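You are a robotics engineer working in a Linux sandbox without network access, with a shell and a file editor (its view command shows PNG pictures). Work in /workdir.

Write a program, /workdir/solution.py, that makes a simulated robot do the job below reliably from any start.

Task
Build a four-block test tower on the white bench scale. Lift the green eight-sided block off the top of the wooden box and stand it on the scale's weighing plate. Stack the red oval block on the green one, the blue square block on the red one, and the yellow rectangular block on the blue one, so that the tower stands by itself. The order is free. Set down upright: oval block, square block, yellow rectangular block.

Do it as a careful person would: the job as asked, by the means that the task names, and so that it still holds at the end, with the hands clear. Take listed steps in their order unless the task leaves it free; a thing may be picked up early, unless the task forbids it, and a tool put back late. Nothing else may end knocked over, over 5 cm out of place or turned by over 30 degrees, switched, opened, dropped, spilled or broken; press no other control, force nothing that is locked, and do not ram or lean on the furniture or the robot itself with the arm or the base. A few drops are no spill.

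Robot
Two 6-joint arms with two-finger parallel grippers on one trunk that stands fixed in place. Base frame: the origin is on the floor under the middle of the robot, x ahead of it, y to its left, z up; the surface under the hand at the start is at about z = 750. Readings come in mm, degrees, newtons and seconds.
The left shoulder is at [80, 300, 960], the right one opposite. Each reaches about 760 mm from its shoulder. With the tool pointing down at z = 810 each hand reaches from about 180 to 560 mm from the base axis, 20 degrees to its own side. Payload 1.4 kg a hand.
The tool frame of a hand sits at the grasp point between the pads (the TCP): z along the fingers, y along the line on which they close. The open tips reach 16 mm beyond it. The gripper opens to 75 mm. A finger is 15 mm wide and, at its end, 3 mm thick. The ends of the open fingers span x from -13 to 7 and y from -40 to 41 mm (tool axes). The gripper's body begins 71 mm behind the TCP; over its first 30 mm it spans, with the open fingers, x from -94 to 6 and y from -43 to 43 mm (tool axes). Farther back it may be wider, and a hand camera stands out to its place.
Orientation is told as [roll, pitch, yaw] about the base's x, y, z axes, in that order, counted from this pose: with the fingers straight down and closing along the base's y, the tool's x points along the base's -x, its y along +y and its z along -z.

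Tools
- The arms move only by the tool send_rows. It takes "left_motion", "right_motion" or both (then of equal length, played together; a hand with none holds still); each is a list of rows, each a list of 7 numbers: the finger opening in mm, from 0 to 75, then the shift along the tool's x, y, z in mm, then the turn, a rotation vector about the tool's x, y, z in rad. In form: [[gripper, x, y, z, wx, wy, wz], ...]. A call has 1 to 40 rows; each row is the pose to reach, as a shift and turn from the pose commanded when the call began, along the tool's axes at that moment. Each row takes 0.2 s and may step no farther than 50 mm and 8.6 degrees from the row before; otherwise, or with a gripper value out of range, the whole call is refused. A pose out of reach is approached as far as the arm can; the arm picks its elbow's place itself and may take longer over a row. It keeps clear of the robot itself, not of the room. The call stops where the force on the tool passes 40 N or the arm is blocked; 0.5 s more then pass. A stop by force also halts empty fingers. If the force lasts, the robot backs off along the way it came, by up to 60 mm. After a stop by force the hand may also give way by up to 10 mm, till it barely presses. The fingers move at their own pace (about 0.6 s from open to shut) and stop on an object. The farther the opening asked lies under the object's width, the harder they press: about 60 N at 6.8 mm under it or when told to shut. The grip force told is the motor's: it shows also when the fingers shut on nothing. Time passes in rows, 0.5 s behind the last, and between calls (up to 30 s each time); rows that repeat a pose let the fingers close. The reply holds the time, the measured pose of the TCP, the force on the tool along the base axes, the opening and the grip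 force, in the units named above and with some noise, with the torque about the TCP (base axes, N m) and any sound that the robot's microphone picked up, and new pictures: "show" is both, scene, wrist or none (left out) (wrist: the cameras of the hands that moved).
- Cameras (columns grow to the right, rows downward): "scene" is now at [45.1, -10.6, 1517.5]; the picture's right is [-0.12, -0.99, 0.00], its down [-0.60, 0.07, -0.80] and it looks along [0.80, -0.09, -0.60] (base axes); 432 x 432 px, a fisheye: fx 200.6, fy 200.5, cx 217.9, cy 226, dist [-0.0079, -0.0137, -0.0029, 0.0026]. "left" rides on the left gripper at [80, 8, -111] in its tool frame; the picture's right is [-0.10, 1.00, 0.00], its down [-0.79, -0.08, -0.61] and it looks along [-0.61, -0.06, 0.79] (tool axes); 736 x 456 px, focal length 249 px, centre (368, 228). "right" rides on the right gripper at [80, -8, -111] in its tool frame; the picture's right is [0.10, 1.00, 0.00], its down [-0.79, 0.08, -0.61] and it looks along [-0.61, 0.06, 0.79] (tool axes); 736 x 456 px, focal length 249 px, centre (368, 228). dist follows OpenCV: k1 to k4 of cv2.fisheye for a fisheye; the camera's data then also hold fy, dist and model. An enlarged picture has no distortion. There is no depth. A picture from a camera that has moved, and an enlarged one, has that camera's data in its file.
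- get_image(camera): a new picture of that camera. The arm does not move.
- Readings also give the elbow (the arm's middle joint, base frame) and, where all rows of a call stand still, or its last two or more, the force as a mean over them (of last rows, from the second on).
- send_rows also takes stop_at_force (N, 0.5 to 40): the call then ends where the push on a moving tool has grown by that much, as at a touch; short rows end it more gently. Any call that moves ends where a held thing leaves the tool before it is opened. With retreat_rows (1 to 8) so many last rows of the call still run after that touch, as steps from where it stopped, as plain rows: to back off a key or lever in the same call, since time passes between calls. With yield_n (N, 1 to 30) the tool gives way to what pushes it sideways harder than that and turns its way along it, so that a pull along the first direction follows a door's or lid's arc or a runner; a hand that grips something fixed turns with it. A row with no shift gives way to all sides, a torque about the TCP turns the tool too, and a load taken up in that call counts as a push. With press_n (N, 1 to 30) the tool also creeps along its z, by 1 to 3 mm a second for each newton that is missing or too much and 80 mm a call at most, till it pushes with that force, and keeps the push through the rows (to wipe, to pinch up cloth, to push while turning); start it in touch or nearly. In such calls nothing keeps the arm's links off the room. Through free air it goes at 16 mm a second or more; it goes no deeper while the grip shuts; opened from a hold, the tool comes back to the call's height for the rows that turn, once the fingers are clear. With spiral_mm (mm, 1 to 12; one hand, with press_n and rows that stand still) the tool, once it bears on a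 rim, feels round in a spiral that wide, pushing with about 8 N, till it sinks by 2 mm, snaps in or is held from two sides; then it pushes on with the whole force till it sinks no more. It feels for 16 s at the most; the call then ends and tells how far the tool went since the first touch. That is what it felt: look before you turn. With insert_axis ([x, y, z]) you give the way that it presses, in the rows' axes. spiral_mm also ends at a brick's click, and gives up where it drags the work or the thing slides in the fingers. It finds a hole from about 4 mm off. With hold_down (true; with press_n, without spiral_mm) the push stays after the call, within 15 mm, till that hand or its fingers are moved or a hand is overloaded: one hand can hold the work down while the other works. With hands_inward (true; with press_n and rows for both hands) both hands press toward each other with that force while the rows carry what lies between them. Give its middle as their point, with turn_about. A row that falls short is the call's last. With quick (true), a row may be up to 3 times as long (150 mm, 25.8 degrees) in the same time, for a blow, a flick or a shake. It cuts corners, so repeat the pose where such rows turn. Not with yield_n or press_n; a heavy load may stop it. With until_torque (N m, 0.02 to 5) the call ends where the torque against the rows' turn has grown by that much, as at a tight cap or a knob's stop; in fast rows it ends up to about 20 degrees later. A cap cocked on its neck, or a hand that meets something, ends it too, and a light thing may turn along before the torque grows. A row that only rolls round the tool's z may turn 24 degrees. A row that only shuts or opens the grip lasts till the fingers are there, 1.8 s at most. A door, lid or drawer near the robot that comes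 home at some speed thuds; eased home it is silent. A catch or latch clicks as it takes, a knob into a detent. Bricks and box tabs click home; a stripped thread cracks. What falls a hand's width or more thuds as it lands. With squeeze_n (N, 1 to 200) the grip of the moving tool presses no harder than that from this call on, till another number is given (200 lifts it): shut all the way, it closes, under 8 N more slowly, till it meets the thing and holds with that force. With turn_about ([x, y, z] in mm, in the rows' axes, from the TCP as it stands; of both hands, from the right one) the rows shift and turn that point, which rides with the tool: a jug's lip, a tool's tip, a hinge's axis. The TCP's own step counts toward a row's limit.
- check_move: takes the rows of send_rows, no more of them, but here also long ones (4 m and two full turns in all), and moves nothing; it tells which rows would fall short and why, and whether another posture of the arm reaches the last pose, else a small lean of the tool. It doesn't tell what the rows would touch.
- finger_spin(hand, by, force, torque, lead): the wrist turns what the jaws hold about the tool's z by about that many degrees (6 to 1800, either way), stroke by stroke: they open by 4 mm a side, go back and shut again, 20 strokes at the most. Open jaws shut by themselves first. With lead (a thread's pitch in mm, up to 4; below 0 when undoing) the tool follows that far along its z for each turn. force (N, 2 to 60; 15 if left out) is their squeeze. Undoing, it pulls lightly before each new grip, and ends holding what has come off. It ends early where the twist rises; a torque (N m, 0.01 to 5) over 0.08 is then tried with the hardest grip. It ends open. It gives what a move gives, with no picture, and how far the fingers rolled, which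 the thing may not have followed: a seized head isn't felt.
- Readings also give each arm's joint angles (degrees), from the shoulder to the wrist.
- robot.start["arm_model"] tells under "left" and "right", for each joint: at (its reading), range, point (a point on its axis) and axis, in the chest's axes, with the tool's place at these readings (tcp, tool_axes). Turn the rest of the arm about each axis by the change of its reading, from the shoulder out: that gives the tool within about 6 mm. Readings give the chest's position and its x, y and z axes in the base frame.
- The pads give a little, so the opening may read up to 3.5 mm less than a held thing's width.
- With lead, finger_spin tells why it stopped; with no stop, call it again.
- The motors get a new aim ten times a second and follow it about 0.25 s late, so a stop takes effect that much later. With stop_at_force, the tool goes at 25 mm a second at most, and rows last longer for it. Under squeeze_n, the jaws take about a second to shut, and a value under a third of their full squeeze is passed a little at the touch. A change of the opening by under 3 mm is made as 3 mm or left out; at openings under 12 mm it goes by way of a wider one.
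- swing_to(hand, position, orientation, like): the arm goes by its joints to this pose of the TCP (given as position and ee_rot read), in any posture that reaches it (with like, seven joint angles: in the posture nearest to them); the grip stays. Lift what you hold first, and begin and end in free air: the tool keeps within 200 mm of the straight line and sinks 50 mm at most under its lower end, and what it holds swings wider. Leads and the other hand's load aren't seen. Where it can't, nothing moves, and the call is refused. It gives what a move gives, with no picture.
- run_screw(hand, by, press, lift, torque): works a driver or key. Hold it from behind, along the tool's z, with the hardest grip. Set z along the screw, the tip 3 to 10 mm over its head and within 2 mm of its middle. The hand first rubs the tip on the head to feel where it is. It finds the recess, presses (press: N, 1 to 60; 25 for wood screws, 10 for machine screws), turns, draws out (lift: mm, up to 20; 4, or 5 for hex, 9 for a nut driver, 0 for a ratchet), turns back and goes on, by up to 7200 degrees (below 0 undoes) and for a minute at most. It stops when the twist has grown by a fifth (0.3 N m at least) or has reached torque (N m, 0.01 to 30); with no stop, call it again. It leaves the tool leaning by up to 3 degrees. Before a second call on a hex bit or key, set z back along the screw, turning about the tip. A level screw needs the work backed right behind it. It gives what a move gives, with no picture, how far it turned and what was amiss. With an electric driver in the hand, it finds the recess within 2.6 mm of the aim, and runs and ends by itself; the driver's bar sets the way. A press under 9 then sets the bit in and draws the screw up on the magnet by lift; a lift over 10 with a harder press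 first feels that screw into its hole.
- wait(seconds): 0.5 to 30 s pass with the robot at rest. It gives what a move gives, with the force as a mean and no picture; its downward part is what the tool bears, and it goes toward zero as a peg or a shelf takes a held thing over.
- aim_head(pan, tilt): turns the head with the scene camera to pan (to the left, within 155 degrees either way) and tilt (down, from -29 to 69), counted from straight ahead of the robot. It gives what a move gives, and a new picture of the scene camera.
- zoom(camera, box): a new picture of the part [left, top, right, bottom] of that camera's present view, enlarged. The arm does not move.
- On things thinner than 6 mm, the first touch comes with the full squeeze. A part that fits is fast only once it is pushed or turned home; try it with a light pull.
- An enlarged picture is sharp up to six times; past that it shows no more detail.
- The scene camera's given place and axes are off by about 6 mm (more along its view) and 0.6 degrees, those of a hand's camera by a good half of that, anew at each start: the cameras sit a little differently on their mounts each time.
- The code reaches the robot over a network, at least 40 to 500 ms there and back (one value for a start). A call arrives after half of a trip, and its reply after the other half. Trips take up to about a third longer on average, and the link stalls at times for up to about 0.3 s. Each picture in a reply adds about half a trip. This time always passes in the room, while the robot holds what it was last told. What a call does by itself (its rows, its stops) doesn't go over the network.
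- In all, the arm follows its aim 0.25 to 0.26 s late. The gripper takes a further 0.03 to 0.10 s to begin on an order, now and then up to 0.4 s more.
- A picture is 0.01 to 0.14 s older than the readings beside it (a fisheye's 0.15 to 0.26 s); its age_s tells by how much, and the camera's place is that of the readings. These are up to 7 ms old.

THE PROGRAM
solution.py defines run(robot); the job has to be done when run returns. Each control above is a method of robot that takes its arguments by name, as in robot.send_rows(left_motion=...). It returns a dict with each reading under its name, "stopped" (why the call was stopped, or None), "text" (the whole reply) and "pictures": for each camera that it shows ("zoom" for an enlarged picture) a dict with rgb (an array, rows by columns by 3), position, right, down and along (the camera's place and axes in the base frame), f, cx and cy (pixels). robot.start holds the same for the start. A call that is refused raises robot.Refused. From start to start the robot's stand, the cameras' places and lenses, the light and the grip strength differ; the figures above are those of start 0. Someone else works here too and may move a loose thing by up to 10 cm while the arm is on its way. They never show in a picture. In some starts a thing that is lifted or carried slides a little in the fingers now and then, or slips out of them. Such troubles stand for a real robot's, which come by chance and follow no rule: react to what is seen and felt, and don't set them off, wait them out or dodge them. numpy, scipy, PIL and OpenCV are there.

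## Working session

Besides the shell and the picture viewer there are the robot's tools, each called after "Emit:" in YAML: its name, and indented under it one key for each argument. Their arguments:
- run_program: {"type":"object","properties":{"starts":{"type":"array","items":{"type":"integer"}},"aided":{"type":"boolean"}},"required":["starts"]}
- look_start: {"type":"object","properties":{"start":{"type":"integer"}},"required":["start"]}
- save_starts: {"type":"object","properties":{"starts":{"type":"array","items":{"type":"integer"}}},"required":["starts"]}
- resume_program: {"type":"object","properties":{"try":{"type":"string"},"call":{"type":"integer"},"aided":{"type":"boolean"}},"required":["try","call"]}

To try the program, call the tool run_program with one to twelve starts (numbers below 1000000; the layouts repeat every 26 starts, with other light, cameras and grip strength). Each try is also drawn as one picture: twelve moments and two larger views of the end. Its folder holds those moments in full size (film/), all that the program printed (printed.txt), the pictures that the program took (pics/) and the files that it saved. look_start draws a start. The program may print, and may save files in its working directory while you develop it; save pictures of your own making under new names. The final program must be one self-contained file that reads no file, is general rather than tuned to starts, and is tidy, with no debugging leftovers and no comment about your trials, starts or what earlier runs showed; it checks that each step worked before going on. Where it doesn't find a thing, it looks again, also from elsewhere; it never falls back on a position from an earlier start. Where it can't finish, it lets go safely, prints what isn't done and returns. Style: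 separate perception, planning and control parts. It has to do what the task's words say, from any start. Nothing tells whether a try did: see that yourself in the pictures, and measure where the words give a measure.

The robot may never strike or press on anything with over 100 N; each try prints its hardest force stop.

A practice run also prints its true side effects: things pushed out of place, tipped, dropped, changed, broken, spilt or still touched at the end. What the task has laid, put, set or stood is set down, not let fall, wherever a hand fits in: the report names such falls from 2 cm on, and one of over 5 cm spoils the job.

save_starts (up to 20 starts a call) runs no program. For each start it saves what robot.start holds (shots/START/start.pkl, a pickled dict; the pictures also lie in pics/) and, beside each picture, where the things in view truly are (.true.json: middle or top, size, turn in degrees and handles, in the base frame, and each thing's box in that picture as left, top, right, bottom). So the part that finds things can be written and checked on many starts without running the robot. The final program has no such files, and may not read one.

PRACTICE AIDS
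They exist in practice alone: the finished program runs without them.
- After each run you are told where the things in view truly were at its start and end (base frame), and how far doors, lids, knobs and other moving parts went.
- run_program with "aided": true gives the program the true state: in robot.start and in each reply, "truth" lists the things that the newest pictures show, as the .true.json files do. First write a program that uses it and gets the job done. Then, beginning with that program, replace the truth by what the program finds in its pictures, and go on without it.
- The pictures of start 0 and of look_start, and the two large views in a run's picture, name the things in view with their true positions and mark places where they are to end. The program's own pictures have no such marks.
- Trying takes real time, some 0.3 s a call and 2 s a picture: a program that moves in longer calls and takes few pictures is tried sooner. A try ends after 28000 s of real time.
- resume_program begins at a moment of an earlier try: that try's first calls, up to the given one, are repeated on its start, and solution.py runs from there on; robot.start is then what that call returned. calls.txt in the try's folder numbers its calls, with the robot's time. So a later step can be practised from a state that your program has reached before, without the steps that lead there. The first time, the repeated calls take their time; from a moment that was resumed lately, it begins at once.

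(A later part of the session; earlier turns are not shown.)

```bash
cd /workdir && sed -n 335,400p src/a_geometry.py && sed -n 1,200p src/b_perception.py
```

```text
                   for near, far, thickness in [finger_section(z)] for x in (near, far) for y in (0, thickness)])
            for side in (-1, 1)]


class Chain:
    """Kinematics of one arm: a turning base, three parallel joints and a two-joint wrist."""

    def __init__(self, start, side):
        model = start["arm_model"][side]
        chest = Pose(np.array(start["chest position"], float), np.array(start["chest axes"], float).T)
        used = [k for k, axis in enumerate(model["axis"]) if np.any(axis)]
        self.home, self.limits = np.radians(model["at"])[used], np.radians(model["range"])[used]
        points = chest.place(np.array(model["point"], float)[used])
        self.axes = unit(np.array(model["axis"], float)[used] @ chest.R.T)
        tool_axes = Rotation.from_matrix(np.array(model["tool_axes"], float).T).as_matrix()
        self.tool = chest @ Pose(np.array(model["tcp"], float), tool_axes)
        wrist = points[5] + self.axes[5] * ((points[4] - points[5]) @ self.axes[5])
        self.base, self.sense = points[0], np.sign(self.axes[0, 2])
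        self.ahead = unit(np.cross(self.axes[1], UP))
        plane = (np.vstack([points[1:4], wrist]) - self.base) @ np.array([self.ahead, UP]).T
        links = np.diff(plane, axis=0)
        self.shoulder, self.lengths = plane[0], np.linalg.norm(links, axis=1)
        self.slopes = np.arctan2(links[:, 0], links[:, 1]) % (2 * np.pi)
        self.wrist = self.tool.local(wrist)
        self.limits[2, 0] = self.home[2] - (self.slopes[1] - self.slopes[0])

    def forward(self, joints):
        """The tool's pose, and the places of the elbow and the two wrist joints."""
        moved = joints - self.home
        swing = turn_about(UP, self.sense * moved[..., 0])
        pitch = np.cumsum(moved[..., 1:4], axis=-1)
        out = self.shoulder[0] + np.cumsum(self.lengths * np.sin(self.slopes + pitch), axis=-1)
        high = self.shoulder[1] + np.cumsum(self.lengths * np.cos(self.slopes + pitch), axis=-1)
        points = self.base + out[..., None] * (swing @ self.ahead)[..., None, :] + high[..., None] * UP
        R = (swing @ turn_about(self.axes[1], pitch[..., 2]) @ turn_about(self.axes[4], moved[..., 4])
             @ turn_about(self.axes[5], moved[..., 5]) @ self.tool.R)
        return Pose(points[..., 2, :] - R @ self.wrist, R), points

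    def inverse(self, pose):
        """The joint angles for a pose. Out of reach, the elbow comes out straight."""
        wrist = pose.p + pose.R @ self.wrist - self.base
        swing = np.arctan2(wrist @ np.cross(UP, self.ahead), wrist @ self.ahead)
        basis = np.array([self.axes[1], self.axes[4], np.cross(self.axes[1], self.axes[4])]).T
        hand = np.sign(self.axes[5] @ basis[:, 2])
        skew = np.arcsin(hand * self.axes[5] @ basis[:, 0])
        rest = (basis.T @ turn_about(UP, -swing) @ pose.R @ self.tool.R.T
                @ turn_about(self.axes[4], skew) @ basis)
        pitch = np.arctan2(-rest[..., 1, 2], rest[..., 2, 2])
        sway = np.arcsin(np.clip(rest[..., 0, 2], -1, 1)) - skew
        roll = hand * np.arctan2(-rest[..., 0, 1], rest[..., 0, 0])
        upper, fore, last = self.lengths
        out = np.hypot(wrist[..., 0], wrist[..., 1]) - self.shoulder[0] - last * np.sin(self.slopes[2] + pitch)
        high = wrist[..., 2] - self.shoulder[1] - last * np.cos(self.slopes[2] + pitch)
        bend = np.arccos(np.clip((out ** 2 + high ** 2 - upper ** 2 - fore ** 2) / (2 * upper * fore), -1, 1))
        slope = np.arctan2(out, high) - np.arctan2(fore * np.sin(bend), upper + fore * np.cos(bend))
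        first, second = slope - self.slopes[0], slope + bend - self.slopes[1]
        return self.home + np.stack([self.sense * swing, first, second - first, pitch - second, sway, roll], -1)

    def slack(self, joints):
        """How far each joint is from the end of its range."""
        return np.minimum(joints - self.limits[:, 0], self.limits[:, 1] - joints)


# ======================================================================
# Perception
# ======================================================================

CONVINCING = 0.55
MAP_BORDER = 90
FINGERTIP_MARKS = np.array([[5.1, -39.2, 15.6], [5.1, 39.8, 15.6]])


def colour_score(rgb, colour):
    """How well each pixel has the colour, from 0 to 1. Wood may have any colour."""
    r, g, b = np.moveaxis(rgb, -1, 0)
    top = rgb.max(axis=-1) + 20.0
    if colour == "red":
        score = ((r - g) - 1.2 * np.abs(g - b)) / top / 0.45
    elif colour == "green":
        score = np.minimum((g - r) / 0.35, (g - b) / 0.12) / top
    elif colour == "blue":
        score = np.minimum((b - r) / 0.35, (b - g) / 0.2) / top
    elif colour == "yellow":
        lit = np.minimum((2 * g - r - b) / 0.45, (r - 0.85 * g) / 0.1) / top
        shaded = np.minimum(((r - b) / top - 0.7) / 0.2, (g - 0.42 * r) / top / 0.1)
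        score = np.maximum(lit, shaded)
    elif colour == "white":
        score = np.minimum(1.3 - 3.5 * (top - 20 - rgb.min(axis=-1)) / top, (top - 90) / 50)
    else:
        score = np.ones_like(r)
    return np.clip(score, 0, 1).astype(np.float32)


def sample(image, pixels):
    """The image read between its pixels; pixels has the shape (m, n, 2)."""
    return cv2.remap(image, pixels.astype(np.float32), None, cv2.INTER_LINEAR,
                     borderMode=cv2.BORDER_REPLICATE)


def camera_of(picture):
    axes = np.array([picture["right"], picture["down"], picture["along"]], float).T
    return Pose(np.array(picture["position"], float), Rotation.from_matrix(axes).as_matrix())


class View:
    """A picture with the pose of its camera."""

    def __init__(self, picture, camera):
        self.rgb = cv2.GaussianBlur(np.asarray(picture["rgb"], np.float32), (0, 0), 0.9)
        self.camera = camera
        self.focal = np.array([picture["f"], picture.get("fy", picture["f"])], float)
        self.centre = np.array([picture["cx"], picture["cy"]], float) - 0.5
        self.fisheye = picture["dist"] if picture.get("model") == "fisheye" else None
        self.size = np.array(self.rgb.shape[1::-1])
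        self._scores, self._maps = {}, {}

    def score(self, colour):
        if colour not in self._scores:
            self._scores[colour] = colour_score(self.rgb, colour)
        return self._scores[colour]

    def coarse_maps(self, colour, grain):
        """Shrunken maps of the edge strength in eight directions, and last of the colour."""
        def shrink(image):
            return cv2.resize(image, None, fx=1 / grain, fy=1 / grain, interpolation=cv2.INTER_AREA)
        if (colour, grain) not in self._maps:
            rgb = shrink(self.rgb)
            level = 8 * (rgb.max(axis=-1, keepdims=True) + 40)
            dx, dy = (cv2.Sobel(rgb, cv2.CV_32F, *order) / level for order in ((1, 0), (0, 1)))
            whole = np.sqrt((dx ** 2 + dy ** 2).sum(axis=-1))
            parts = [np.linalg.norm(dx * np.cos(angle) + dy * np.sin(angle), axis=-1)
                     for angle in np.float32(circle(8) / 2)]
            maps = [cv2.GaussianBlur((part / (whole + 1e-4)) ** 4 * whole / (whole + 0.04), (0, 0), 0.8)
                    for part in parts] + [shrink(self.score(colour))]
            self._maps[colour, grain] = np.array([np.pad(layer, MAP_BORDER) for layer in maps])
        return self._maps[colour, grain]

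    def project(self, points):
        local = self.camera.local(points)
        flat = local[..., :2] / np.maximum(local[..., 2:], 1.0)
        if self.fisheye is not None:
            radius = np.maximum(np.linalg.norm(flat, axis=-1, keepdims=True), 1e-9)
            angle = np.arctan(radius)
            bend = 1 + sum(k * angle ** (2 * n + 2) for n, k in enumerate(self.fisheye))
            flat = flat * angle * bend / radius
        return flat * self.focal + self.centre

    def at_depth(self, pixel, depth):
        return self.camera.place(np.r_[(pixel - self.centre) / self.focal, 1.0] * depth)

    def at_height(self, point, z):
        """The point moved along its line of sight to a height."""
        sight = unit(point - self.camera.p)
        return self.camera.p + sight * (z - self.camera.p[2]) / min(sight[2], -0.05)

    def holds(self, pixels, border=4):
        return ((pixels > border) & (pixels < self.size - 1 - border)).all(axis=-1)

    def pixels_per_mm(self, points):
        return self.focal[0] / np.maximum(self.camera.local(points)[..., 2], 1.0)


class Eye:
    """One of the robot's cameras where it is now; blinds are the solids that hang in its view."""

    def __init__(self, robot, name, any_picture, camera, blinds=()):
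        self.robot, self.name, self.blinds = robot, name, list(blinds)
        self.frame = View(any_picture, camera)

    def wide(self):
        return View(self.robot.get_image(camera=self.name)["pictures"][self.name], self.frame.camera)

    def close_up(self, point, radius):
        """An enlarged picture that shows at least this radius around the point."""
        size = self.frame.size
        half = np.clip(radius * self.frame.pixels_per_mm(point) / size[1], 1 / 12, 0.45) * size
        middle = np.clip(self.frame.project(point), half, size - half)
        box = [int(round(edge)) for edge in np.r_[middle - half, middle + half]]
        return View(self.robot.zoom(camera=self.name, box=box)["pictures"]["zoom"], self.frame.camera)


def calibrated_mount(picture, hand):
    """A hand camera's pose in the tool's frame, corrected by where it sees the open fingertips."""
    view = View(picture, hand.inverse() @ camera_of(picture))
    rows, gaps = [], []
    for mark in FINGERTIP_MARKS:
        pixel = view.project(mark)
        left, top = pixel.astype(int) - 22
        patch = view.rgb[top:top + 44, left:left + 44].max(axis=-1)
        dark = patch < np.percentile(patch, [5, 80]) @ [0.6, 0.4]
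        count, labels, stats, _ = cv2.connectedComponentsWithStats(dark.astype(np.uint8))
        if count < 2:
            return view.camera
        ys, xs = np.nonzero(labels == 1 + stats[1:, cv2.CC_STAT_AREA].argmax())
        gaps.append([left + xs[ys < ys.min() + 2].mean(), top + ys.min()] - pixel)
        rows.append((pixel - view.project(mark + np.eye(3))).T)
    rows, gaps = np.concatenate(rows), np.concatenate(gaps)
    shift = np.linalg.solve(rows.T @ rows + 0.2 * np.eye(3), rows.T @ gaps)
    plausible = np.abs(rows @ shift - gaps).max() < 3 and np.linalg.norm(shift) < 9
    return view.camera.shifted(shift) if plausible else view.camera


# ----------------------------------------------------------------------
# Fitting a thing's edges to a picture
# ----------------------------------------------------------------------

@dataclass
class Edges:
    """The unhidden edge samples of a thing in a view, and their share of all that face it."""
    points: np.ndarray
    pixels: np.ndarray
    normals: np.ndarray
    plainness: np.ndarray
    painted: np.ndarray
    outline: np.ndarray
    share: float


@dataclass
class Sighting:
    """A thing's pose, and how well the picture's edges and colour bear it out, from 0 to 1."""
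    pose: Pose
    quality: float
    tint: float = 0.0

    def convinces(self):
        return self.quality > CONVINCING and self.tint > 0.15


def firmness(shifts, turns_degrees, axes=np.eye(3)):
    """The stiffness that holds a fit near its guess, from the doubts along and about some axes."""
    both = np.kron(np.eye(2), axes)
    return both @ np.diag(np.r_[shifts, np.radians(turns_degrees)] ** -2.0) @ both.T


def trace_edges(view, kind, pose, screens):
    """Screens are the (solid, pose) pairs that may hide a part of the thing."""
    eye = view.camera.p
    points, ways, sides, plainness, painted, outline = kind.shape.seen_edges(pose.local(eye))
    points = pose.place(points)
    pixels = view.project(points)
    normals = unit(view.project(points + 0.1 * ways @ pose.R.T) - pixels)[:, ::-1] * [1, -1]
    outward = view.project(points + 0.1 * sides @ pose.R.T) - pixels
    normals *= np.where((normals * outward).sum(axis=1, keepdims=True) < 0, -1, 1)
    keep = view.holds(pixels) & (view.camera.local(points)[:, 2] > 15)
    lifted = points + 3.0 * unit(eye - points)
    for solid, where in screens:
        keep &= ~solid.hides(where.local(eye), where.local(lifted), 0.8)
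    parts = (points, pixels, normals, plainness, painted, outline)
    return Edges(*(part[keep] for part in parts), float(keep.mean()))


def find_edges(view, edges, colour, reach):
    """For each sample: how far along its normal (pixels) an edge lies, and how clear that is."""
    offsets = np.arange(-np.ceil(reach) - 2, np.ceil(reach) + 2.5)
    across = edges.normals[:, None, :]
    spots = [edges.pixels[:, None, :] + offsets[:, None] * across + slide * across[..., ::-1] * [1, -1]
             for slide in (-2.0, 0.0, 2.0)]
    rgb, own = (np.mean([sample(image, spot) for spot in spots], axis=0)
                for image in (view.rgb, view.score(colour)))
    contrast = np.linalg.norm(rgb[:, 2:] - rgb[:, :-2], axis=-1) / (rgb[:, 1:-1].max(axis=-1) + 40)
```

```bash
cd /workdir && cat src/c_planning.py src/d_control.py
```

```text
# ======================================================================
# Planning
# ======================================================================

STANDOFF = 65.0
HOVER = 35.0
TIP_ROOM = 7.0
LEAST_SLACK = np.radians([6, 6, 22, 6, 6, 6])
RELAY_COST = 2.5
YAWS = 24


@dataclass
class Move:
    """A block's journey: the grip is the hand's pose in the block's frame."""
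    arm: "Arm"
    kind: Kind
    grip: Pose
    target: Pose
    on_tower: bool
    cost: float


def _hand_spheres():
    """Rows of x, y, z, the finger it rides on (-1, 0, 1), its radius and the room it needs."""
    rows = [[x, side * y, z, side, 0, 3 + 0.11 * (16 - z)]
            for side in (-1, 1) for z in (16, 2, -16, -40, -65)
            for near, far, y in [finger_section(z)] for x in np.linspace(near, far, 2 if z > 0 else 3)]
    rows += [[x, y, -88, 0, 25, 10] for x in (-74, -44, -14) for y in (-25, 25)]
    rows += [[-44, 0, -130, 0, 42, 10], [86, 0, -119, 0, 23, 10], [40, 0, -115, 0, 12, 10]]
    return np.array(rows, float)


HAND_SPHERES = _hand_spheres()
ON_FINGER = np.r_[HAND_SPHERES[:, 3], np.zeros(4)] != 0
ARM_RADII = np.r_[HAND_SPHERES[:, 4], np.full(4, 45.0)]
ARM_NEEDS = np.r_[HAND_SPHERES[:, 5], np.full(4, 15.0)]


def distances(points, things):
    """How far points are from the table and from each of the things, these taken as boxes."""
    layers = [points[..., 2] - TABLE_Z]
    for kind, pose in things:
        beyond = np.abs(pose.local(points)) - kind.shape.half
        layers.append(np.linalg.norm(np.maximum(beyond, 0), axis=-1) + np.minimum(beyond.max(axis=-1), 0))
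    return np.array(layers)


def arm_gaps(arm, joints, opening, things):
    """The gap from each thing to each sphere of the hand and forearm, for rows of joint angles."""
    readings, links = arm.chain.forward(joints)
    spread = np.multiply.outer(np.reshape(opening, (-1, 1)) * HAND_SPHERES[:, 3] / 2, LEFT)
    hand = readings.nudged(arm.error).place(HAND_SPHERES[:, :3] + spread)
    forearm = np.array([[0, 0, 1], [0, 1, 0], [0.3, 0.7, 0], [0.6, 0.4, 0]]) @ links
    return distances(np.concatenate([hand, forearm], axis=1), things) - ARM_RADII


def hand_cost(arm, things, hands, opening):
    """How awkward each pose of the open hand is; infinite where the arm or the room forbids it."""
    joints = arm.joints_for(hands)
    slack = np.minimum(arm.chain.slack(joints), arm.chain.slack(arm.joints_for(hands.backed(STANDOFF))))
    lean = np.arctan2(-hands.R[..., 2, 0], -hands.R[..., 2, 2]) / DEG
    possible = (slack > LEAST_SLACK).all(axis=-1) & (lean > -45) & (lean < 82)
    cost = np.full(possible.shape, np.inf)
    if possible.any():
        joints, slack, lean, hands = joints[possible], slack[possible], lean[possible], hands[possible]
        room = arm_gaps(arm, joints, np.broadcast_to(opening, possible.shape)[possible], things) / ARM_NEEDS
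        crowding = np.maximum(0, 3.5 - np.where(ON_FINGER, 1.5 * room, room).min(axis=-1)) ** 2
        strain = np.maximum(0, 1 - (slack - LEAST_SLACK) / (25 * DEG)) ** 2
        twist = ((joints - arm.chain.home)[:, 4:] / (90 * DEG)) ** 2
        across = np.maximum(0, -np.sign(arm.chain.base[1]) * hands.p[:, 1] - 50) / 100
        cost[possible] = (np.where(room.min(axis=(0, 2)) < 1, np.inf, 0) + 0.5 * crowding.sum(axis=0) + across
                          + 3 * strain.sum(axis=1) + 0.6 * twist.sum(axis=1) + ((lean - 25) / 45) ** 2)
    return cost


def grips_on(kind, R):
    """The grips that close on opposite sides of a block that rests in this orientation."""
    bearings = circle(max(4, len(kind.flats)))
    axes = (turn_about(UP, bearings)[:, None] @ turn_about(LEFT, circle(72)) @ FINGERS_DOWN).reshape(-1, 3, 3)
    rise = R[2] @ axes
    usable = (np.abs(rise[:, 1]) < 0.5) & (rise[:, 2] < -0.2)
    axes, rise = axes[usable], rise[usable]
    tip_height = kind.shape.extent(-R[2]) + (rise @ FINGERTIPS.T).min(axis=1)
    back = np.maximum(7.0, (TIP_ROOM - tip_height) / -rise[:, 2])
    return Pose(-back[:, None] * axes[..., 2], axes)[back < 18]


def grip_cost(arm, things, kind, poses, grips, on_tower=False):
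    """The cost of each grip (columns) on the block in each of the poses (rows).

    On the tower the fingers must lean forward, or the camera cannot see under the block.
    """
    width, hands = kind.width(grips.R[..., 1]), poses[:, None] @ grips
    blind = on_tower & (hands.R[..., 2, 0] > 0)
    turned_over = poses.R[:, None, 2, 2] < -0.5
    return (hand_cost(arm, things, hands, opening_for(width)) + np.where(blind, np.inf, 0)
            + 0.5 * (width / 40) ** 8 + 6 * turned_over)


def resting_poses(kind, points, attitude):
    """The block in this attitude on each of the points, at every yaw."""
    R = turn_about(UP, circle(YAWS)) @ attitude
    centres = np.reshape(points, (-1, 3)) + UP * kind.shape.extent(-attitude[2])
    return Pose(np.repeat(centres, len(R), axis=0), np.tile(R, (len(centres), 1, 1)))


def tower_poses(kind, scene):
    seat = scene.seat(BLOCKS.index(kind))
    ends = [resting_poses(kind, seat, attitude) for attitude in (np.eye(3), UPSIDE_DOWN)]
    return Pose(np.concatenate([end.p for end in ends]), np.concatenate([end.R for end in ends]))


def cheapest_move(arms, scene, kind, targets, onward, on_tower, mishaps):
    """Each arm's best way to take the block to one of the targets; onward is their further cost.

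    After mishaps the costs are stirred, so that the same way is not tried over and over.
    """
    things, moves, stir = scene.things(without=kind), [], np.random.default_rng(mishaps)
    for arm in arms:
        if arm.load is kind:
            grips, pick = stacked([arm.held.inverse()]), np.zeros(1)
        elif any(other.load for other in arms):
            continue
        else:
            grips = grips_on(kind, scene.blocks[kind].R)
            pick = grip_cost(arm, things, kind, stacked([scene.blocks[kind]]), grips)[0]
        usable = np.isfinite(pick)
        if usable.any():
            total = pick[usable] + grip_cost(arm, things, kind, targets, grips[usable], on_tower) + onward[:, None]
            total += 0.5 * mishaps * (stir.random(total.shape[1]) + stir.random((len(total), 1)))
            target, grip = np.unravel_index(total.argmin(), total.shape)
            moves.append(Move(arm, kind, grips[usable][grip], targets[target], on_tower, total.min()))
    return moves


def onward_cost(arms, scene, kind, poses):
    """The cost of taking the block to the tower from each of the poses, which share one attitude."""
    things, grips, best = scene.things(without=kind), grips_on(kind, poses.R[0]), np.full(len(poses.p), np.inf)
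    for arm in arms:
        place = grip_cost(arm, things, kind, tower_poses(kind, scene), grips, True).min(axis=0)
        usable = np.isfinite(place)
        if usable.any():
            best = np.minimum(best, (grip_cost(arm, things, kind, poses, grips[usable]) + place[usable]).min(axis=1))
    return best


def blocks_in_the_way(scene):
    """The blocks that lie where the tower's next one is to go, or on that one."""
    level = len(scene.tower())
    wanted, seat = BLOCKS[level], scene.seat(level)
    return [kind for kind, pose in scene.blocks.items() if kind is not wanted
            and (kind.top_z(pose) > seat[2] + 5 and level_distance(pose.p, seat) < 60
                 or wanted in scene.blocks and scene.block_on(wanted) is kind)]


def plan_move(arms, scene, mishaps, set_aside):
    """The next move: straight to the tower if that is easy, else to a handier spot on the table."""
    hindering = sorted(blocks_in_the_way(scene), key=lambda kind: -scene.blocks[kind].p[2])
    wanted = BLOCKS[len(scene.tower())]
    kind = ([arm.load for arm in arms if arm.load] + hindering + [wanted])[0]
    bound_for_tower = kind is wanted and not hindering
    moves = []
    if bound_for_tower and not set_aside:
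        targets = tower_poses(kind, scene)
        moves += cheapest_move(arms, scene, kind, targets, np.zeros(len(targets.p)), True, mishaps)
    if all(move.cost > RELAY_COST + 1 for move in moves) and len(scene.bare_spots):
        attitudes = [np.eye(3), UPSIDE_DOWN]
        pose = scene.blocks.get(kind) or next(arm.pose @ arm.held for arm in arms if arm.load)
        if abs(pose.R[2, 2]) < 0.7:
            attitudes.append(kind.settled(pose.R))
        for attitude in attitudes:
            spots = scene.bare_spots[:40]
            targets = resting_poses(kind, spots * [1, 1, 0] + UP * TABLE_Z, attitude)
            onward = 20 + np.hypot(targets.p[:, 0], targets.p[:, 1]) / 50
            if bound_for_tower:
                onward = np.minimum(onward, onward_cost(arms, scene, kind, targets))
            onward += RELAY_COST + np.repeat(np.maximum(0, 75 - spots[:, 2]) / 30, YAWS) ** 2
            moves += cheapest_move(arms, scene, kind, targets, onward, False, mishaps)
    move = min(moves, key=lambda move: move.cost, default=None)
    if move is None or not np.isfinite(move.cost):
        raise Mishap(f"there is no free way to move the {kind.name}")
    return move


def plan_route(arm, scene, goal):
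    """Joint angles to pass on the way to a pose, well clear of everything known."""
    def raised(pose, height, pull):
        inward = unit((arm.chain.base - pose.p) * [1, 1, 0])
        return arm.joints_for(pose.shifted(UP * (height - pose.p[2]) + pull * inward))

    def leg_cost(start, end):
        joints = np.linspace(start, end, 16)
        hands = arm.chain.forward(joints)[0].nudged(arm.error)
        gap = arm_gaps(arm, joints, max(arm.width, arm.opening), things).min(axis=(0, 2))
        if arm.load:
            corners = (hands @ arm.held).place(arm.load.shape.corners)
            gap = np.minimum(gap, distances(corners, things).min(axis=(0, 2)))
            gap = np.minimum(gap, np.maximum(hands.p[:, 0] - scene.front_edge, 15))
        length = np.linalg.norm(np.diff(hands.p, axis=0), axis=1).sum() + 100 * np.abs(end - start).max()
        return 40 + length * (1 + np.mean(np.maximum(0, 42 - gap) ** 2) / 25)

    things, routes = scene.things(), []
    here, there = arm.joints_for(arm.pose), arm.joints_for(goal)
    for rise in (0, 35, 70, 110, 160):
        height = max(arm.pose.p[2], goal.p[2]) + rise
        choices = [[[]] + [[via] for pull in (0, 60, 120) for via in [raised(pose, height, pull)]
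                           if (arm.chain.slack(via) > 4 * DEG).all()] for pose in (arm.pose, goal)]
        routes += [first + second + [there] for first, second in itertools.product(*choices)]
    return min(routes, key=lambda route: sum(map(leg_cost, [here] + route, route)))


# ======================================================================
# Control
# ======================================================================

JOINT_PLAY = np.radians([0.22, 0.85, 0.55, 0.4, 0.35, 0.28])
FAST, SLOW, CREEP = 36.0, 14.0, 4.0
SQUEEZE_N = 45


class Arm:
    """One arm with its hand and camera.

    reading: the tool's pose as the motors tell it; error: how the true pose lies from that.
    load: the sort of block in the hand; held: its pose in the tool's frame.
    play: how far each joint trails its command, going up and going down.
    """

    def __init__(self, robot, side):
        self.robot, self.side, self.chain = robot, side, Chain(robot.start, side)
        self.load = self.held = self.command = None
        self.error, self.calibrated = np.zeros(6), False
        self.play = np.array([JOINT_PLAY, JOINT_PLAY])
        self.opening = FULL_OPENING
        self._take_readings(robot.start)
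        self.mount = calibrated_mount(robot.start["pictures"][side], self.reading)

    @property
    def pose(self):
        return self.reading.nudged(self.error)

    def believe(self, pose):
        self.error, self.calibrated = pose.beyond(self.reading), True

    def joints_for(self, pose):
        return self.chain.inverse(pose.nudged(-self.error))

    def eye(self):
        blinds = [(solid, self.pose) for solid in finger_solids(self.width)]
        return Eye(self.robot, self.side, self.robot.start["pictures"][self.side],
                   self.pose @ self.mount, blinds)

    def travel(self, route):
        for joints in route:
            self._move(joints, FAST)

    def go(self, pose, pace=SLOW, tolerance=2.0):
        """Moves to a pose, and again where friction has left the hand short of it."""
        for _ in range(3):
            self._move(self.joints_for(pose), pace)
            if self.pose.miss(pose) < tolerance:
                break

    def press_to(self, pose):
        """Creeps toward a pose that something may keep the hand from."""
        play = self.play.copy()
        self._move(self.joints_for(pose), CREEP)
        self.play = play

    def relax(self):
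        """Takes the push off whatever the hand touches."""
        self._send(stacked([self.reading]))

    def grasp(self, kind, held):
        self.opening = 0.0
        self._send(stacked([self.command]), squeeze_n=SQUEEZE_N)
        if not -5 < self.width - kind.width(held.R[1]) < 3:
            raise Mishap(f"the fingers did not close on the {kind.name}")
        self.load, self.held = kind, kind.squared(held)

    def open(self, opening):
        self.load, self.held, self.opening = None, None, float(opening)
        self._find_command()
        self._send(stacked([self.command]))

    def rest(self):
        self._take_readings(self.robot.wait(seconds=1.0))

    def _move(self, goal, pace):
        """One eased move by the joints; the command leads each joint by its play."""
        self._find_command()
        goal = np.clip(goal, self.chain.limits[:, 0] + 3 * DEG, self.chain.limits[:, 1] - 3 * DEG)
        start = self.chain.inverse(self.reading)
        track = self.chain.forward(np.linspace(start, goal, 9))[0]
        size = 8 * max(max(np.linalg.norm(step[:3]), 300 * np.linalg.norm(step[3:]))
                       for step in (track[k + 1].beyond(track[k]) for k in range(8)))
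        count = int(np.ceil(1.5 * size / pace + 1e-6))
        if count > 38:
            self._move((start + goal) / 2, pace)
            return self._move(goal, pace)
        way = np.tanh((goal - start) / (0.15 * DEG))
        lead = way * np.where(way > 0, *self.play)
        time = np.linspace(0, 1, count + 1)[:, None]
        commands = start + lead + (goal - start) * time ** 2 * (3 - 2 * time)
        commands = np.vstack([(self.chain.inverse(self.command) + commands[0]) / 2, commands])
        self._send(self.chain.forward(commands)[0])
        self._learn_play(start, commands[-1])

    def _learn_play(self, start, command):
        now = self.chain.inverse(self.reading)
        for play, way in zip(self.play, (1, -1)):
            trail = np.clip(way * (command - now), 0.3 * JOINT_PLAY, 1.8 * JOINT_PLAY)
            telling = (way * (now - start) > 0.2 * DEG) | (trail > play)
            play += 0.6 * telling * (trail - play)

    def _send(self, poses, **options):
        steps = self.command.inverse() @ poses
        rows = np.c_[np.full(len(steps.p), self.opening), steps.p, turn_vector(steps.R)]
        try:
            reply = self.robot.send_rows(**{f"{self.side}_motion": rows.tolist()}, **options)
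        except self.robot.Refused as refusal:
            raise Mishap(f"the {self.side} arm refused a move: {refusal}") from refusal
        self.command = None if reply["stopped"] else poses[-1]
        self._take_readings(reply)
        if reply["stopped"]:
            raise Mishap(f"the {self.side} arm was stopped: {reply['stopped']}")

    def _find_command(self):
        """Rows count from the commanded pose; where that is unknown, it is set to the reading."""
        if self.command is None:
            self.command = self.reading
            try:
                self._take_readings(self.robot.swing_to(
                    hand=self.side, position=self.reading.p.tolist(), orientation=self.ee_rot, like=self.angles))
            except self.robot.Refused:
                print(f"the {self.side} arm goes on from its readings")

    def _take_readings(self, reply):
        self.ee_rot, self.angles = (list(map(float, reply[f"{self.side}_{name}"]))
                                    for name in ("ee_rot", "joint angles"))
        R = Rotation.from_euler("xyz", self.ee_rot, degrees=True).as_matrix() @ FINGERS_DOWN
        self.reading = Pose(np.array(reply[f"{self.side}_position"], float), R)
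        self.width = float(reply[f"{self.side}_grip_width"])
        if self.load and self.width < 15:
            kind, self.load, self.held = self.load, None, None
            raise Mishap(f"the {kind.name} has slipped from the fingers")
```

```bash
cd /workdir && cat src/e_task.py src/z_dev.py src/zz_faults.py; cat ed.py; cat t12.py
```

```text
# ======================================================================
# Task
# ======================================================================

MOST_ROUNDS = 30
MOST_MISHAPS_IN_A_ROW = 6
HEAD_TARGETS = np.array([[540.0, 0.0, TABLE_Z], [540.0, 350.0, TABLE_Z], [540.0, -350.0, TABLE_Z]])


def side_pose(arm, x, y, z, heading_degrees, lean_degrees):
    """A pose given for the left arm, mirrored for the right one."""
    side = np.sign(arm.chain.base[1])
    return Pose(np.array([x, side * y, z], float), leaning(side * heading_degrees * DEG, lean_degrees * DEG))


class Builder:
    """Surveys the bench, moves one block, and surveys again until the tower stands."""

    def __init__(self, robot):
        self.robot, self.scene = robot, Scene()
        self.arms = [Arm(robot, side) for side in ("left", "right")]
        self.busy = None

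    def build(self):
        mishaps = 0
        for _ in range(MOST_ROUNDS):
            try:
                self.clear_away()
                self.look_around()
                if len(self.scene.tower()) == len(BLOCKS):
                    return True
                move = plan_move(self.arms, self.scene, mishaps, self.held() is not None and mishaps > 1)
                if move.arm.load is None:
                    self.pick(move)
                self.place(move)
                mishaps = 0
            except Mishap as mishap:
                print(mishap)
                mishaps += 1
                if mishaps >= MOST_MISHAPS_IN_A_ROW:
                    break
        return False

    def give_up(self):
        """Sets down whatever is held and takes the hands away."""
        for mishaps in range(3):
            try:
                self.clear_away()
                if self.held() is None:
                    return
                self.place(plan_move(self.arms, self.scene, mishaps, True))
            except Mishap as mishap:
                print(mishap)

    def held(self):
        return next((arm.load for arm in self.arms if arm.load), None)

    def travel(self, arm, goal):
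        arm.travel(plan_route(arm, self.scene, goal))

    def clear_away(self):
        """Backs a busy hand off its work and takes both out of the head's view."""
        if self.busy is not None:
            arm = self.busy
            if arm.command is None:
                arm.rest()
            if arm.load is None and arm.opening < 15:
                arm.open(FULL_OPENING)
            self.busy = None
            arm.go(arm.pose.shifted(UP * HOVER) if arm.load else arm.pose.backed(STANDOFF), tolerance=10)
        for arm in self.arms:
            aside = side_pose(arm, 420, 360, 880, 10, 20) if arm.load else side_pose(arm, 320, 420, 930, 20, 15)
            if arm.pose.miss(aside) > 30:
                self.travel(arm, aside)

    def vantages(self):
        """Eyes with an overview each: the head in several directions, then the free hands."""
        for target in HEAD_TARGETS:
            sight = target - self.robot.start["pictures"]["scene"]["position"]
            picture = self.robot.aim_head(
                pan=float(np.arctan2(sight[1], sight[0]) / DEG),
                tilt=float(np.arcsin(-unit(sight)[2]) / DEG))["pictures"]["scene"]
            eye = Eye(self.robot, "scene", picture, camera_of(picture))
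            yield eye, eye.close_up(target, 400)
        for arm in self.arms:
            if arm.load is None:
                self.travel(arm, side_pose(arm, 470, 230, 1030, -15, 20))
                eye = arm.eye()
                yield eye, eye.wide()
                self.clear_away()

    def look_around(self):
        """Surveys the bench afresh, from more places if the next block is not to be seen."""
        scene = Scene()
        for eye, overview in self.vantages():
            survey(eye, overview, scene, self.scene, self.held())
            if scene.scale and scene.box and (self.held() or all(
                    kind in scene.blocks for kind in BLOCKS[:len(scene.tower()) + 1])):
                self.scene = scene
                return self.clear_away()
        missing = [kind.name for kind in (SCALE, BOX, *BLOCKS) if kind not in dict(scene.things())]
        raise Mishap("not found: " + ", ".join(missing))

    def take_bearing(self, arm, kind, view, screens, first):
        """Corrects the hand's pose by a resting thing; a shift too large for that is the thing's."""
        expected = dict(self.scene.things())[kind]
        seen = sight_resting(view, kind, expected, screens, first)
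        shift = (seen.p - expected.p) * [1, 1, 0]
        excess = np.linalg.norm(shift) - (12 if arm.calibrated else 25)
        pose = Pose(expected.p + unit(shift) * max(0, excess), kind.settled(seen.R))
        arm.believe(pose @ seen.inverse() @ arm.pose)
        if kind is SCALE:
            self.scene.scale = pose
        else:
            self.scene.blocks[kind] = pose

    def servo(self, arm, goal, look, tolerance):
        """Moves and looks in turn until the hand is at the goal, which each look may change."""
        for _ in range(4):
            if arm.pose.miss(goal()) < tolerance:
                return
            if (arm.chain.slack(arm.joints_for(goal())) < LEAST_SLACK / 2).any():
                raise Mishap(f"the {arm.side} hand cannot reach its place")
            arm.go(goal())
            look()
        if arm.pose.miss(goal()) > 1.6 * tolerance:
            raise Mishap(f"the {arm.side} hand does not get to its place")

    def require_room(self, arm, kind, hand, opening):
        joints = arm.joints_for(hand)[None]
        room = arm_gaps(arm, joints, opening, self.scene.things(without=kind)) / ARM_NEEDS
        if room.min() < 0.6 or (arm.chain.slack(joints) < LEAST_SLACK / 2).any():
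            raise Mishap(f"the {arm.side} hand has no room at the {kind.name}")

    def pick(self, move):
        arm, kind, blocks = move.arm, move.kind, self.scene.blocks
        opening = opening_for(kind.width(move.grip.R[:, 1]))

        def hand(back=0.0, up=0.0):
            return (blocks[kind] @ move.grip).backed(back).shifted(UP * up)

        def look(first=False):
            eye = arm.eye()
            self.take_bearing(arm, kind, eye.close_up(blocks[kind].p, 70 if first else 45), eye.blinds, first)
            self.require_room(arm, kind, hand(), opening)

        arm.open(opening)
        self.travel(arm, hand(STANDOFF, 15))
        look(first=True)
        self.servo(arm, lambda: hand(STANDOFF, 15), look, 8)
        self.busy = arm
        self.servo(arm, lambda: hand(32), look, 4)
        self.servo(arm, hand, look, 3)
        arm.grasp(kind, arm.pose.inverse() @ blocks[kind])
        del blocks[kind]
        arm.go(arm.pose.shifted(UP * HOVER), tolerance=6)
        self.busy = None

    def place(self, move):
        arm, kind, level = move.arm, move.kind, BLOCKS.index(move.kind)
        opening = opening_for(kind.width(arm.held.R[1]))
        support = BLOCKS[level - 1] if move.on_tower and level else None

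        def hand(gap=0.0):
            place = self.scene.seat(level) + UP * BLOCK_HEIGHT / 2 if move.on_tower else move.target.p
            return Pose(place + UP * gap, move.target.R) @ arm.held.inverse()

        def look(first=False):
            eye, load = arm.eye(), arm.pose @ arm.held
            focus = (load.p + self.scene.blocks[support].p) / 2 if support else load.p
            view = eye.close_up(focus, 45 + np.linalg.norm(focus - load.p) + (15 if first else 0))
            held = sight_held(view, kind, arm.pose, arm.held, eye.blinds)
            if held is None and move.on_tower:
                raise Mishap(f"the {kind.name} is not to be seen between the fingers")
            arm.held = held or arm.held
            screens = eye.blinds + [(kind.shape, arm.pose @ arm.held)]
            if support:
                self.take_bearing(arm, support, view, screens, first)
            elif move.on_tower and first:
                self.take_bearing(arm, SCALE, eye.wide(), screens, first)
            self.require_room(arm, kind, hand(), opening)

        self.travel(arm, hand(HOVER))
        look(first=True)
        self.servo(arm, lambda: hand(HOVER), look, 8)
        self.busy = arm
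        self.servo(arm, lambda: hand(14), look, 4)
        if support:
            self.servo(arm, lambda: hand(4), look, 2.5)
            self.seat_on_block(arm, hand, look)
        else:
            self.seat_on_surface(arm, hand)
        placed = arm.pose @ arm.held
        arm.open(opening)
        self.scene.blocks[kind] = Pose(placed.p, kind.settled(placed.R))

    def seat_on_block(self, arm, hand, look):
        """Lowers the block until the camera sees it on its support, or that keeps the hand back."""
        kind = arm.load
        for depth in (1.0, 1.5, 3.0):
            goal = hand(-depth)
            arm.press_to(goal)
            kept_back = arm.pose.p[2] - goal.p[2] > 2
            look()
            block, seat = arm.pose @ arm.held, self.scene.seat(BLOCKS.index(kind))
            if level_distance(block.p, seat) > 4.5:
                break
            if kind.foot_z(block) - seat[2] < (3.0 if kept_back else 1.5):
                return
        raise Mishap(f"the {kind.name} did not come to stand in its place")

    def seat_on_surface(self, arm, hand):
        """Lowers the block until the table or the plate keeps the hand from following."""
        for depth in (0, 5, 10, 15, 20, 25):
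            arm.press_to(hand(-depth))
            if depth and arm.pose.p[2] - hand(-depth).p[2] > 4:
                break
        arm.relax()


def run(robot):
    builder = Builder(robot)
    if builder.build():
        print("The tower stands: green, red, blue and yellow on the scale.")
    else:
        builder.give_up()
        built = builder.scene.tower() if builder.scene.scale else []
        print("Not done: " + ", ".join(kind.name for kind in BLOCKS if kind not in built) + " not stacked.")


# ---- development tail ----
import pickle as _pk, traceback as _tb
np.set_printoptions(suppress=True, precision=1, linewidth=200)
_L = []; _SEARCHES = []; _CROPS = []; _CALLS = []; _ST = {'t': 0.0, 'truth': {}}
_NM = {'octagon block': GREEN, 'oval block': RED, 'square block': BLUE, 'rectangle block': YELLOW, 'bench scale': SCALE, 'shape sorter box': BOX}
def _log(*a): _L.append('%3d %5.1f ' % (len(_CALLS), _ST['t']) + ' '.join(str(x) for x in a))
def _d(v): return np.asarray(v) / [1, 1, 1, DEG, DEG, DEG]
def _strip(r):
    return {**r, 'pictures': {k: {a: b for a, b in p.items() if a != 'rgb'} for k, p in (r.get('pictures') or {}).items()}}
class _Rec:
    def __init__(s, robot): s.r = robot; s.start = robot.start; s.Refused = robot.Refused
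    def __getattr__(s, name):
        def call(**kw):
            r = getattr(s.r, name)(**kw)
            _CALLS.append((name, kw, _strip(r))); _ST['t'] = r.get('clock', _ST['t'])
            for t in r.get('truth') or []:
                if t['name'] in _NM: _ST['truth'][_NM[t['name']]] = t
            if r.get('stopped'): _log('STOPPED', r['stopped'], r['text'][:300])
            if 'sound' in r.get('text', '') or 'heard' in r.get('text', ''): _log('SOUND', [l for l in r['text'].split('\n') if 'sound' in l or 'heard' in l])
            return r
        return call
def _tr(kind):
    t = _ST['truth'].get(kind)
    return '' if t is None else 'TRUE %s y%s t%s' % (t['centre'], t['yaw'], t['tilt'])
def _crop(view, kind, pose, screens, label):
    im = view.rgb.astype(np.uint8)[:, :, ::-1].copy()
    if pose is not None:
        e = trace_edges(view, kind, pose, screens); u = view.project(pose.p)
        r = int(np.clip(1.9 * kind.shape.half.max() * view.pixels_per_mm(pose.p), 30, 400)); k = 110 / r
        im = cv2.warpAffine(im, np.array([[k, 0, 110 - k * u[0]], [0, k, 110 - k * u[1]]]), (220, 220))
        for p, o in zip((e.pixels - u) * k + 110, e.painted):
            cv2.circle(im, (int(round(p[0])), int(round(p[1]))), 0, (255, 0, 255) if o else (255, 255, 0), -1)
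    else: im = cv2.resize(im, (220, 220))
    cv2.putText(im, label, (2, 12), 0, 0.42, (0, 0, 0), 3); cv2.putText(im, label, (2, 12), 0, 0.42, (255, 255, 255), 1)
    _CROPS.append((label, im))
_vinit = View.__init__
def _vinit1(self, picture, camera): _vinit(self, picture, camera); self.tag = len(_CALLS)
View.__init__ = _vinit1
_search = search
def search(view, kind, guesses, reach, stiffness, screens=(), sizes=(1.0,)):
    r = _search(view, kind, guesses, reach, stiffness, screens, sizes)
    who = __import__('sys')._getframe(1).f_code.co_name
    _t = lambda P: None if P is None else (P.p, P.R)
    if who.startswith('sight') or len(guesses) < 40: _SEARCHES.append(dict(who=who, call=len(_CALLS), pic=view.tag, camera=_t(view.camera), kind=kind.colour, guesses=[_t(g) for g in guesses], reach=reach, stiffness=stiffness, sizes=sizes,
        screens=[(s.corners, _t(w)) for s, w in screens], result=(_t(r.pose), r.quality, r.tint), truth={k.colour: dict(v) for k, v in _ST['truth'].items()}))
    if who.startswith('sight'):
        _log('  ', who, kind.colour, 'q %.2f t %.2f' % (r.quality, r.tint), 'd', _d(r.pose.beyond(guesses[0])))
    elif guesses: _ST.setdefault('q', []).append('%s%s%.0f/%.0f' % (kind.colour[:2], '^' if who == 'find_tower' else '', 100 * r.quality, 100 * r.tint))
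    if who.startswith('sight') or who == 'find_tower': _crop(view, kind, r.pose, screens, '%d %s %.2f' % (len(_CALLS), who[5:], r.quality))
    return r
_move0 = Arm._move
def _move(self, goal, pace):
    _move0(self, goal, pace)
    want = self.chain.forward(goal)[0]
    _log('  move', self.side[0], pace, self.pose.p.round(), 'off', _d(self.reading.beyond(want)), 'w', self.width, 'F', _CALLS[-1][2].get(self.side + '_ft_force'), _tr(self.load) if self.load else '')
Arm._move = _move
_plan = plan_move
def _desc(h): return '%s hd %.0f lean %.0f' % (h.p.round(), np.degrees(np.arctan2(-h.R[0, 1], h.R[1, 1])), np.degrees(np.arctan2(-h.R[2, 0], -h.R[2, 2])))
def plan_move(arms, scene, *a):
    m = _plan(arms, scene, *a)
    _log('PLAN', m.kind.colour, m.arm.side, 'tower' if m.on_tower else 'relay', '%.1f' % m.cost, _desc(scene.blocks[m.kind] @ m.grip) if m.kind in scene.blocks else 'held', '->', _desc(m.target @ m.grip), 'err', _d(m.arm.error))
    return m
_survey = survey
def survey(eye, overview, scene, last, held):
    _ST['q'] = []
    _survey(eye, overview, scene, last, held)
    _log('SURVEY', eye.name, ' '.join(_ST['q']))
    _log('   seen', '; '.join('%s %s%s' % (k.colour, p.p.round(1), '' if is_upright(p) else ' lying') for k, p in scene.things()), 'tower', len(scene.tower()) if scene.scale else None)
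    if _ST['truth']: _log('   true', '; '.join(k.colour + _tr(k)[4:] for k in _ST['truth']))
_open = Arm.open
def _open1(self, opening):
    kind = self.load
    if kind: _log('RELEASE', kind.colour, (self.pose @ self.held).p, 'tilt %.1f' % np.degrees(np.arccos(min(1, abs((self.pose @ self.held).R[2, 2])))), _tr(kind), 'play', self.play.ravel() / DEG)
    _open(self, opening)
    if kind: _log('   after', self.pose.p)
Arm.open = _open1
_grasp = Arm.grasp
def _grasp1(self, kind, held):
    try: _grasp(self, kind, held)
    finally: _log('GRASP', kind.colour, 'w', self.width, 'N', _CALLS[-1][2].get(self.side + '_gripper_force'), 'held', held.p, 'err', _d(self.error))
Arm.grasp = _grasp1
_print = print
def print(*a, **k):
    if 'file' in k: return _print(*a, **k)
    _log('PRINT', *a); _print(*a, **k)
_run = run
def run(robot):
    try: _run(_Rec(robot))
    except Exception:
        _log('CRASH', _tb.format_exc()); _print(_tb.format_exc()[-600:])
    finally:
        open('log.txt', 'w').write('\n'.join(_L) + '\n')
        _pk.dump((_strip(robot.start), _CALLS), open('calls.pkl', 'wb')); _pk.dump(_SEARCHES, open('searches.pkl', 'wb'))
        if _CROPS:
            n = 10; M = np.zeros((-(-len(_CROPS) // n) * 220, n * 220, 3), np.uint8)
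            for k, (_, im) in enumerate(_CROPS): M[k // n * 220:k // n * 220 + 220, k % n * 220:k % n * 220 + 220] = im
            cv2.imwrite('fits.jpg', M, [1, 92])

# ---- development: fault injection ----
_FAULTS = __FAULTS__
_F = {}
def _rng():
    return _F['rng']
_binit = Builder.__init__
def _binit1(self, robot):
    _binit(self, robot)
    _F['rng'] = np.random.default_rng(int(abs(np.sum(robot.start['pictures']['scene']['position'])) * 1000))
    _F['b'] = self; _F['grasps'] = 0; _F['plans'] = 0; _F['legs'] = 0
    _F['todo'] = {(name, int(_rng().integers(1, 8))) for name in _FAULTS}
    _log('FAULTS', _F['todo'])
Builder.__init__ = _binit1
def _due(name, n):
    if (name, n) in _F['todo']:
        _F['todo'].remove((name, n)); return True
_grasp2 = Arm.grasp
def _grasp3(self, kind, held):
    _grasp2(self, kind, held); _F['grasps'] += 1; _F['legs'] = 0
Arm.grasp = _grasp3
def _drop(arm):
    _log('PRINT FAULT drop', arm.load.colour, (arm.pose @ arm.held).p.round())
    r = arm.robot.send_rows(**{arm.side + '_motion': [[75, 0, 0, 0, 0, 0, 0]] * 3 + [[0, 0, 0, 0, 0, 0, 0]] * 6})
    arm.command = None
    arm._take_readings(r)
_move2 = Arm._move
def _move3(self, goal, pace):
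    _move2(self, goal, pace)
    if self.load:
        _F['legs'] += 1
        if _F['legs'] == 1 and _due('lift', _F['grasps']): _drop(self)
        if _F['legs'] == 2 and _due('carry', _F['grasps']): _drop(self)
        if _F['legs'] >= 3 and pace == SLOW and _due('late', _F['grasps']): _drop(self)
        if _F['legs'] >= 2 and _rng().random() < 0.4 and _due('slide', _F['grasps']):
            up = self.pose.R[2] * _rng().uniform(3, 10); a = _rng().uniform(-15, 15)
            self.held = Pose(self.held.p + up * [1, 0, 1], turn_about(LEFT, a * DEG) @ self.held.R)
            _log('PRINT FAULT slide', self.load.colour, up, '%.0f' % a)
Arm._move = _move3
_plan2 = plan_move
def plan_move(arms, scene, *a):
    _F['plans'] += 1
    kind = BLOCKS[len(scene.tower())]
    if kind in scene.blocks and _due('moved', _F['plans']):
        for _ in range(200):
            p = scene.blocks[kind]; w = _rng().uniform(0, 6.28); s = np.array([np.cos(w), np.sin(w), 0]) * _rng().uniform(15, 100)
            q = Pose(p.p + s, turn_about(UP, _rng().uniform(-.6, .6)) @ p.R)
            if (BOX.covers(scene.box, q.p, -20) if p.p[2] > 880 else q.p[0] > scene.front_edge + 30 and distances(q.p, scene.things(without=kind))[1:].min() > 45):
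                scene.blocks[kind] = q; _log('PRINT FAULT moved', kind.colour, s); break
    return _plan2(arms, scene, *a)
def sub(p,a,b):
    s=open(p).read(); assert s.count(a)==1,(p,a,s.count(a)); open(p,'w').write(s.replace(a,b))
g='/workdir/src/a_geometry.py'; b='/workdir/src/b_perception.py'; c='/workdir/src/c_planning.py'; d='/workdir/src/d_control.py'; e='/workdir/src/e_task.py'; z='/workdir/src/z_dev.py'
from rp import *
import time,collections
t0=time.time()
R=list(records(sys.argv[1].split(','))); Q=collections.defaultdict(list); pairs=collections.defaultdict(list); prev=None; low=[]
for r in R:
    if r['who']=='sight_held' and r['reach']>10: continue
    s=S.search(*args(r)); r['new']=s; Q[r['who'][6:9],r['kind']].append(s.quality)
    if s.quality<0.68: low.append((r['dir'][9:],r['call'],r['who'][6:9],r['kind'],'%.2f'%s.quality))
    if prev is not None and prev['who']=='sight_held' and r['who']=='sight_resting' and prev['call']==r['call'] and r['kind']!='white' and r['truth']:
        a,b=r['truth'].get(prev['kind']),r['truth'].get(r['kind'])
        true=np.array(a['centre'])-np.array(b['centre'])
        rest=s.pose; k=K[r['kind']]; fix=k.settled(rest.R)@rest.R.T
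        est=fix@(prev['new'].pose.p-rest.p)
        tilt=np.degrees(np.arccos(min(1,abs((fix@prev['new'].pose.R)[2,2]))))
        if true[2]<60: pairs[prev['kind']].append(np.r_[est-true,tilt-a['tilt']])
        if np.linalg.norm(est-true)>(5 if true[2]<60 else 8): low.append((r['dir'][9:],r['call'],prev['kind'],est-true))
    prev=r
for k,v in sorted(Q.items()): print(k,len(v),'q min %.2f p5 %.2f med %.2f'%(min(v),np.percentile(v,5),np.median(v)))
for k,v in pairs.items(): v=np.array(v); print(k,len(v),'mean',v.mean(0),'sd',v.std(0),'max',np.abs(v).max(0))
print(' | '.join(' '.join(map(str,l)) for l in low))
print('%.0f s'%(time.time()-t0))
```

```bash
cd /workdir && cat rp.py t13.py st.py; ls runs | tr '\n' ' '; python t13.py "(('runs/008_start3003',range(163,168)),)" res
```

```text
"""offline replay of recorded searches"""
import sys,glob,pickle,json,re,numpy as np,cv2,types
from PIL import Image
def load_mod(files=None):
    src=''.join(open(f).read() for f in sorted(glob.glob('/workdir/src/[a-y]_*.py')))
    m=types.ModuleType('sol'); sys.modules['sol']=m; exec(compile(src,'sol','exec'),m.__dict__); return m
S=load_mod()
K={k.colour:k for k in (*S.BLOCKS,S.SCALE,S.BOX)}
np.set_printoptions(suppress=True,precision=1,linewidth=200)
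def records(pats,who='sight'):
    for d in sorted(sum([glob.glob(a) for a in pats],[])):
        start,calls=pickle.load(open(d+'/calls.pkl','rb'))
        files=sorted([f for f in glob.glob(d+'/pics/*.png') if '/000_' not in f],key=lambda f:int(f.split('/')[-1].split('_')[0])); ids=[k+1 for k,c in enumerate(calls) for _ in c[2]['pictures']]
        assert len(files)==len(ids),(len(files),len(ids)); files=dict(zip(ids,files))
        for r in pickle.load(open(d+'/searches.pkl','rb')):
            if r['who'].startswith(who):
                r['dir']=d; r['file']=files[r['pic']]; r['meta']=list(calls[r['pic']-1][2]['pictures'].values())[0]; yield r
_c={}
def view(r):
    key=(r['dir'],r['pic'])
    if key not in _c:
        _c.clear()
        f=r['file']
        _c[key]=S.View({**r['meta'],'rgb':np.array(Image.open(f).convert('RGB'))},S.Pose(*r['camera']))
    return _c[key]
def args(r):
    return (view(r),K[r['kind']],[S.Pose(*g) for g in r['guesses']],r['reach'],r['stiffness'],[(S.Solid(c),S.Pose(*w)) for c,w in r['screens']],r['sizes'])
def crop(r,pose,label,size=300):
    v,kind,_,_,_,scr,_=args(r); im=v.rgb.astype(np.uint8)[:,:,::-1].copy()
    e=S.trace_edges(v,kind,pose,scr); u=v.project(pose.p); h=size//2
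    rad=int(np.clip(1.7*kind.shape.half.max()*v.pixels_per_mm(pose.p),30,400)); k=h/rad
    im=cv2.warpAffine(im,np.array([[k,0,h-k*u[0]],[0,k,h-k*u[1]]]),(size,size))
    for p,o in zip((e.pixels-u)*k+h,e.painted): cv2.circle(im,(int(round(p[0])),int(round(p[1]))),1,(255,0,255) if o else (255,255,0),-1)
    cv2.putText(im,label,(2,12),0,0.42,(0,0,0),3); cv2.putText(im,label,(2,12),0,0.42,(255,255,255),1); return im
def sheet(ims,name,n=5):
    s=ims[0].shape[0]; M=np.zeros((-(-len(ims)//n)*s,n*s,3),np.uint8)
    for k,im in enumerate(ims): M[k//n*s:k//n*s+s,k%n*s:k%n*s+s]=im
    cv2.imwrite(name,M)
from rp import *
ims=[]
for d,calls in eval(sys.argv[1]):
    for r in records([d]):
        if r['call'] in calls and (len(sys.argv)<3 or r['who'][6:9] in sys.argv[2]) and not (r['who']=='sight_held' and r['reach']>10):
            s=S.search(*args(r)); ims.append(crop(r,s.pose,'%s %d %s %.2f'%(d[9:],r['call'],r['who'][6:],s.quality),400))
sheet(ims,'o.png',4)
import sys,re,glob,numpy as np
for d in sorted(sum([glob.glob(a) for a in sys.argv[1:]],[])):
    out=[]
    for l in open(d+'/log.txt'):
        m=re.search(r'^\s*(\d+).*(sight_\w+) (\w+) q ([\d.]+) t ([\d.]+) d \[(.*)\]',l)
        if m:
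            v=np.array(m[6].split(),float); q=float(m[4])
            big = (np.linalg.norm(v[:3])>5.5 or np.linalg.norm(v[3:])>5) if m[2]=='sight_held' else (np.linalg.norm(v[:3])>28 or abs(v[5])>14)
            if q<0.66 or big: out.append('%s %s %s q%.2f %s'%(m[1],m[2][6:9],m[3][:2],q,v.round().astype(int).tolist() if big else ''))
        elif re.search('PRINT|STOPPED|SOUND|CRASH',l) and 'tower stands' not in l: out.append(l.strip()[:110])
    print(d[5:], ' | '.join(out))
003_start1 004_start0 004_start1 004_start2 004_start3 004_start5 004_start6 005_start0 006_start0 006_start1 006_start2 006_start3 007_start10 007_start11 007_start4 007_start5 007_start6 007_start7 007_start8 007_start9 008_start1001 008_start2002 008_start3003 008_start40004 008_start50005 008_start600006 008_start700007 008_start800008 009_start101 009_start102 009_start103 009_start104 009_start105 009_start106 009_start107 009_start108 010_start200 010_start201 010_start202 010_start203 010_start204 
```

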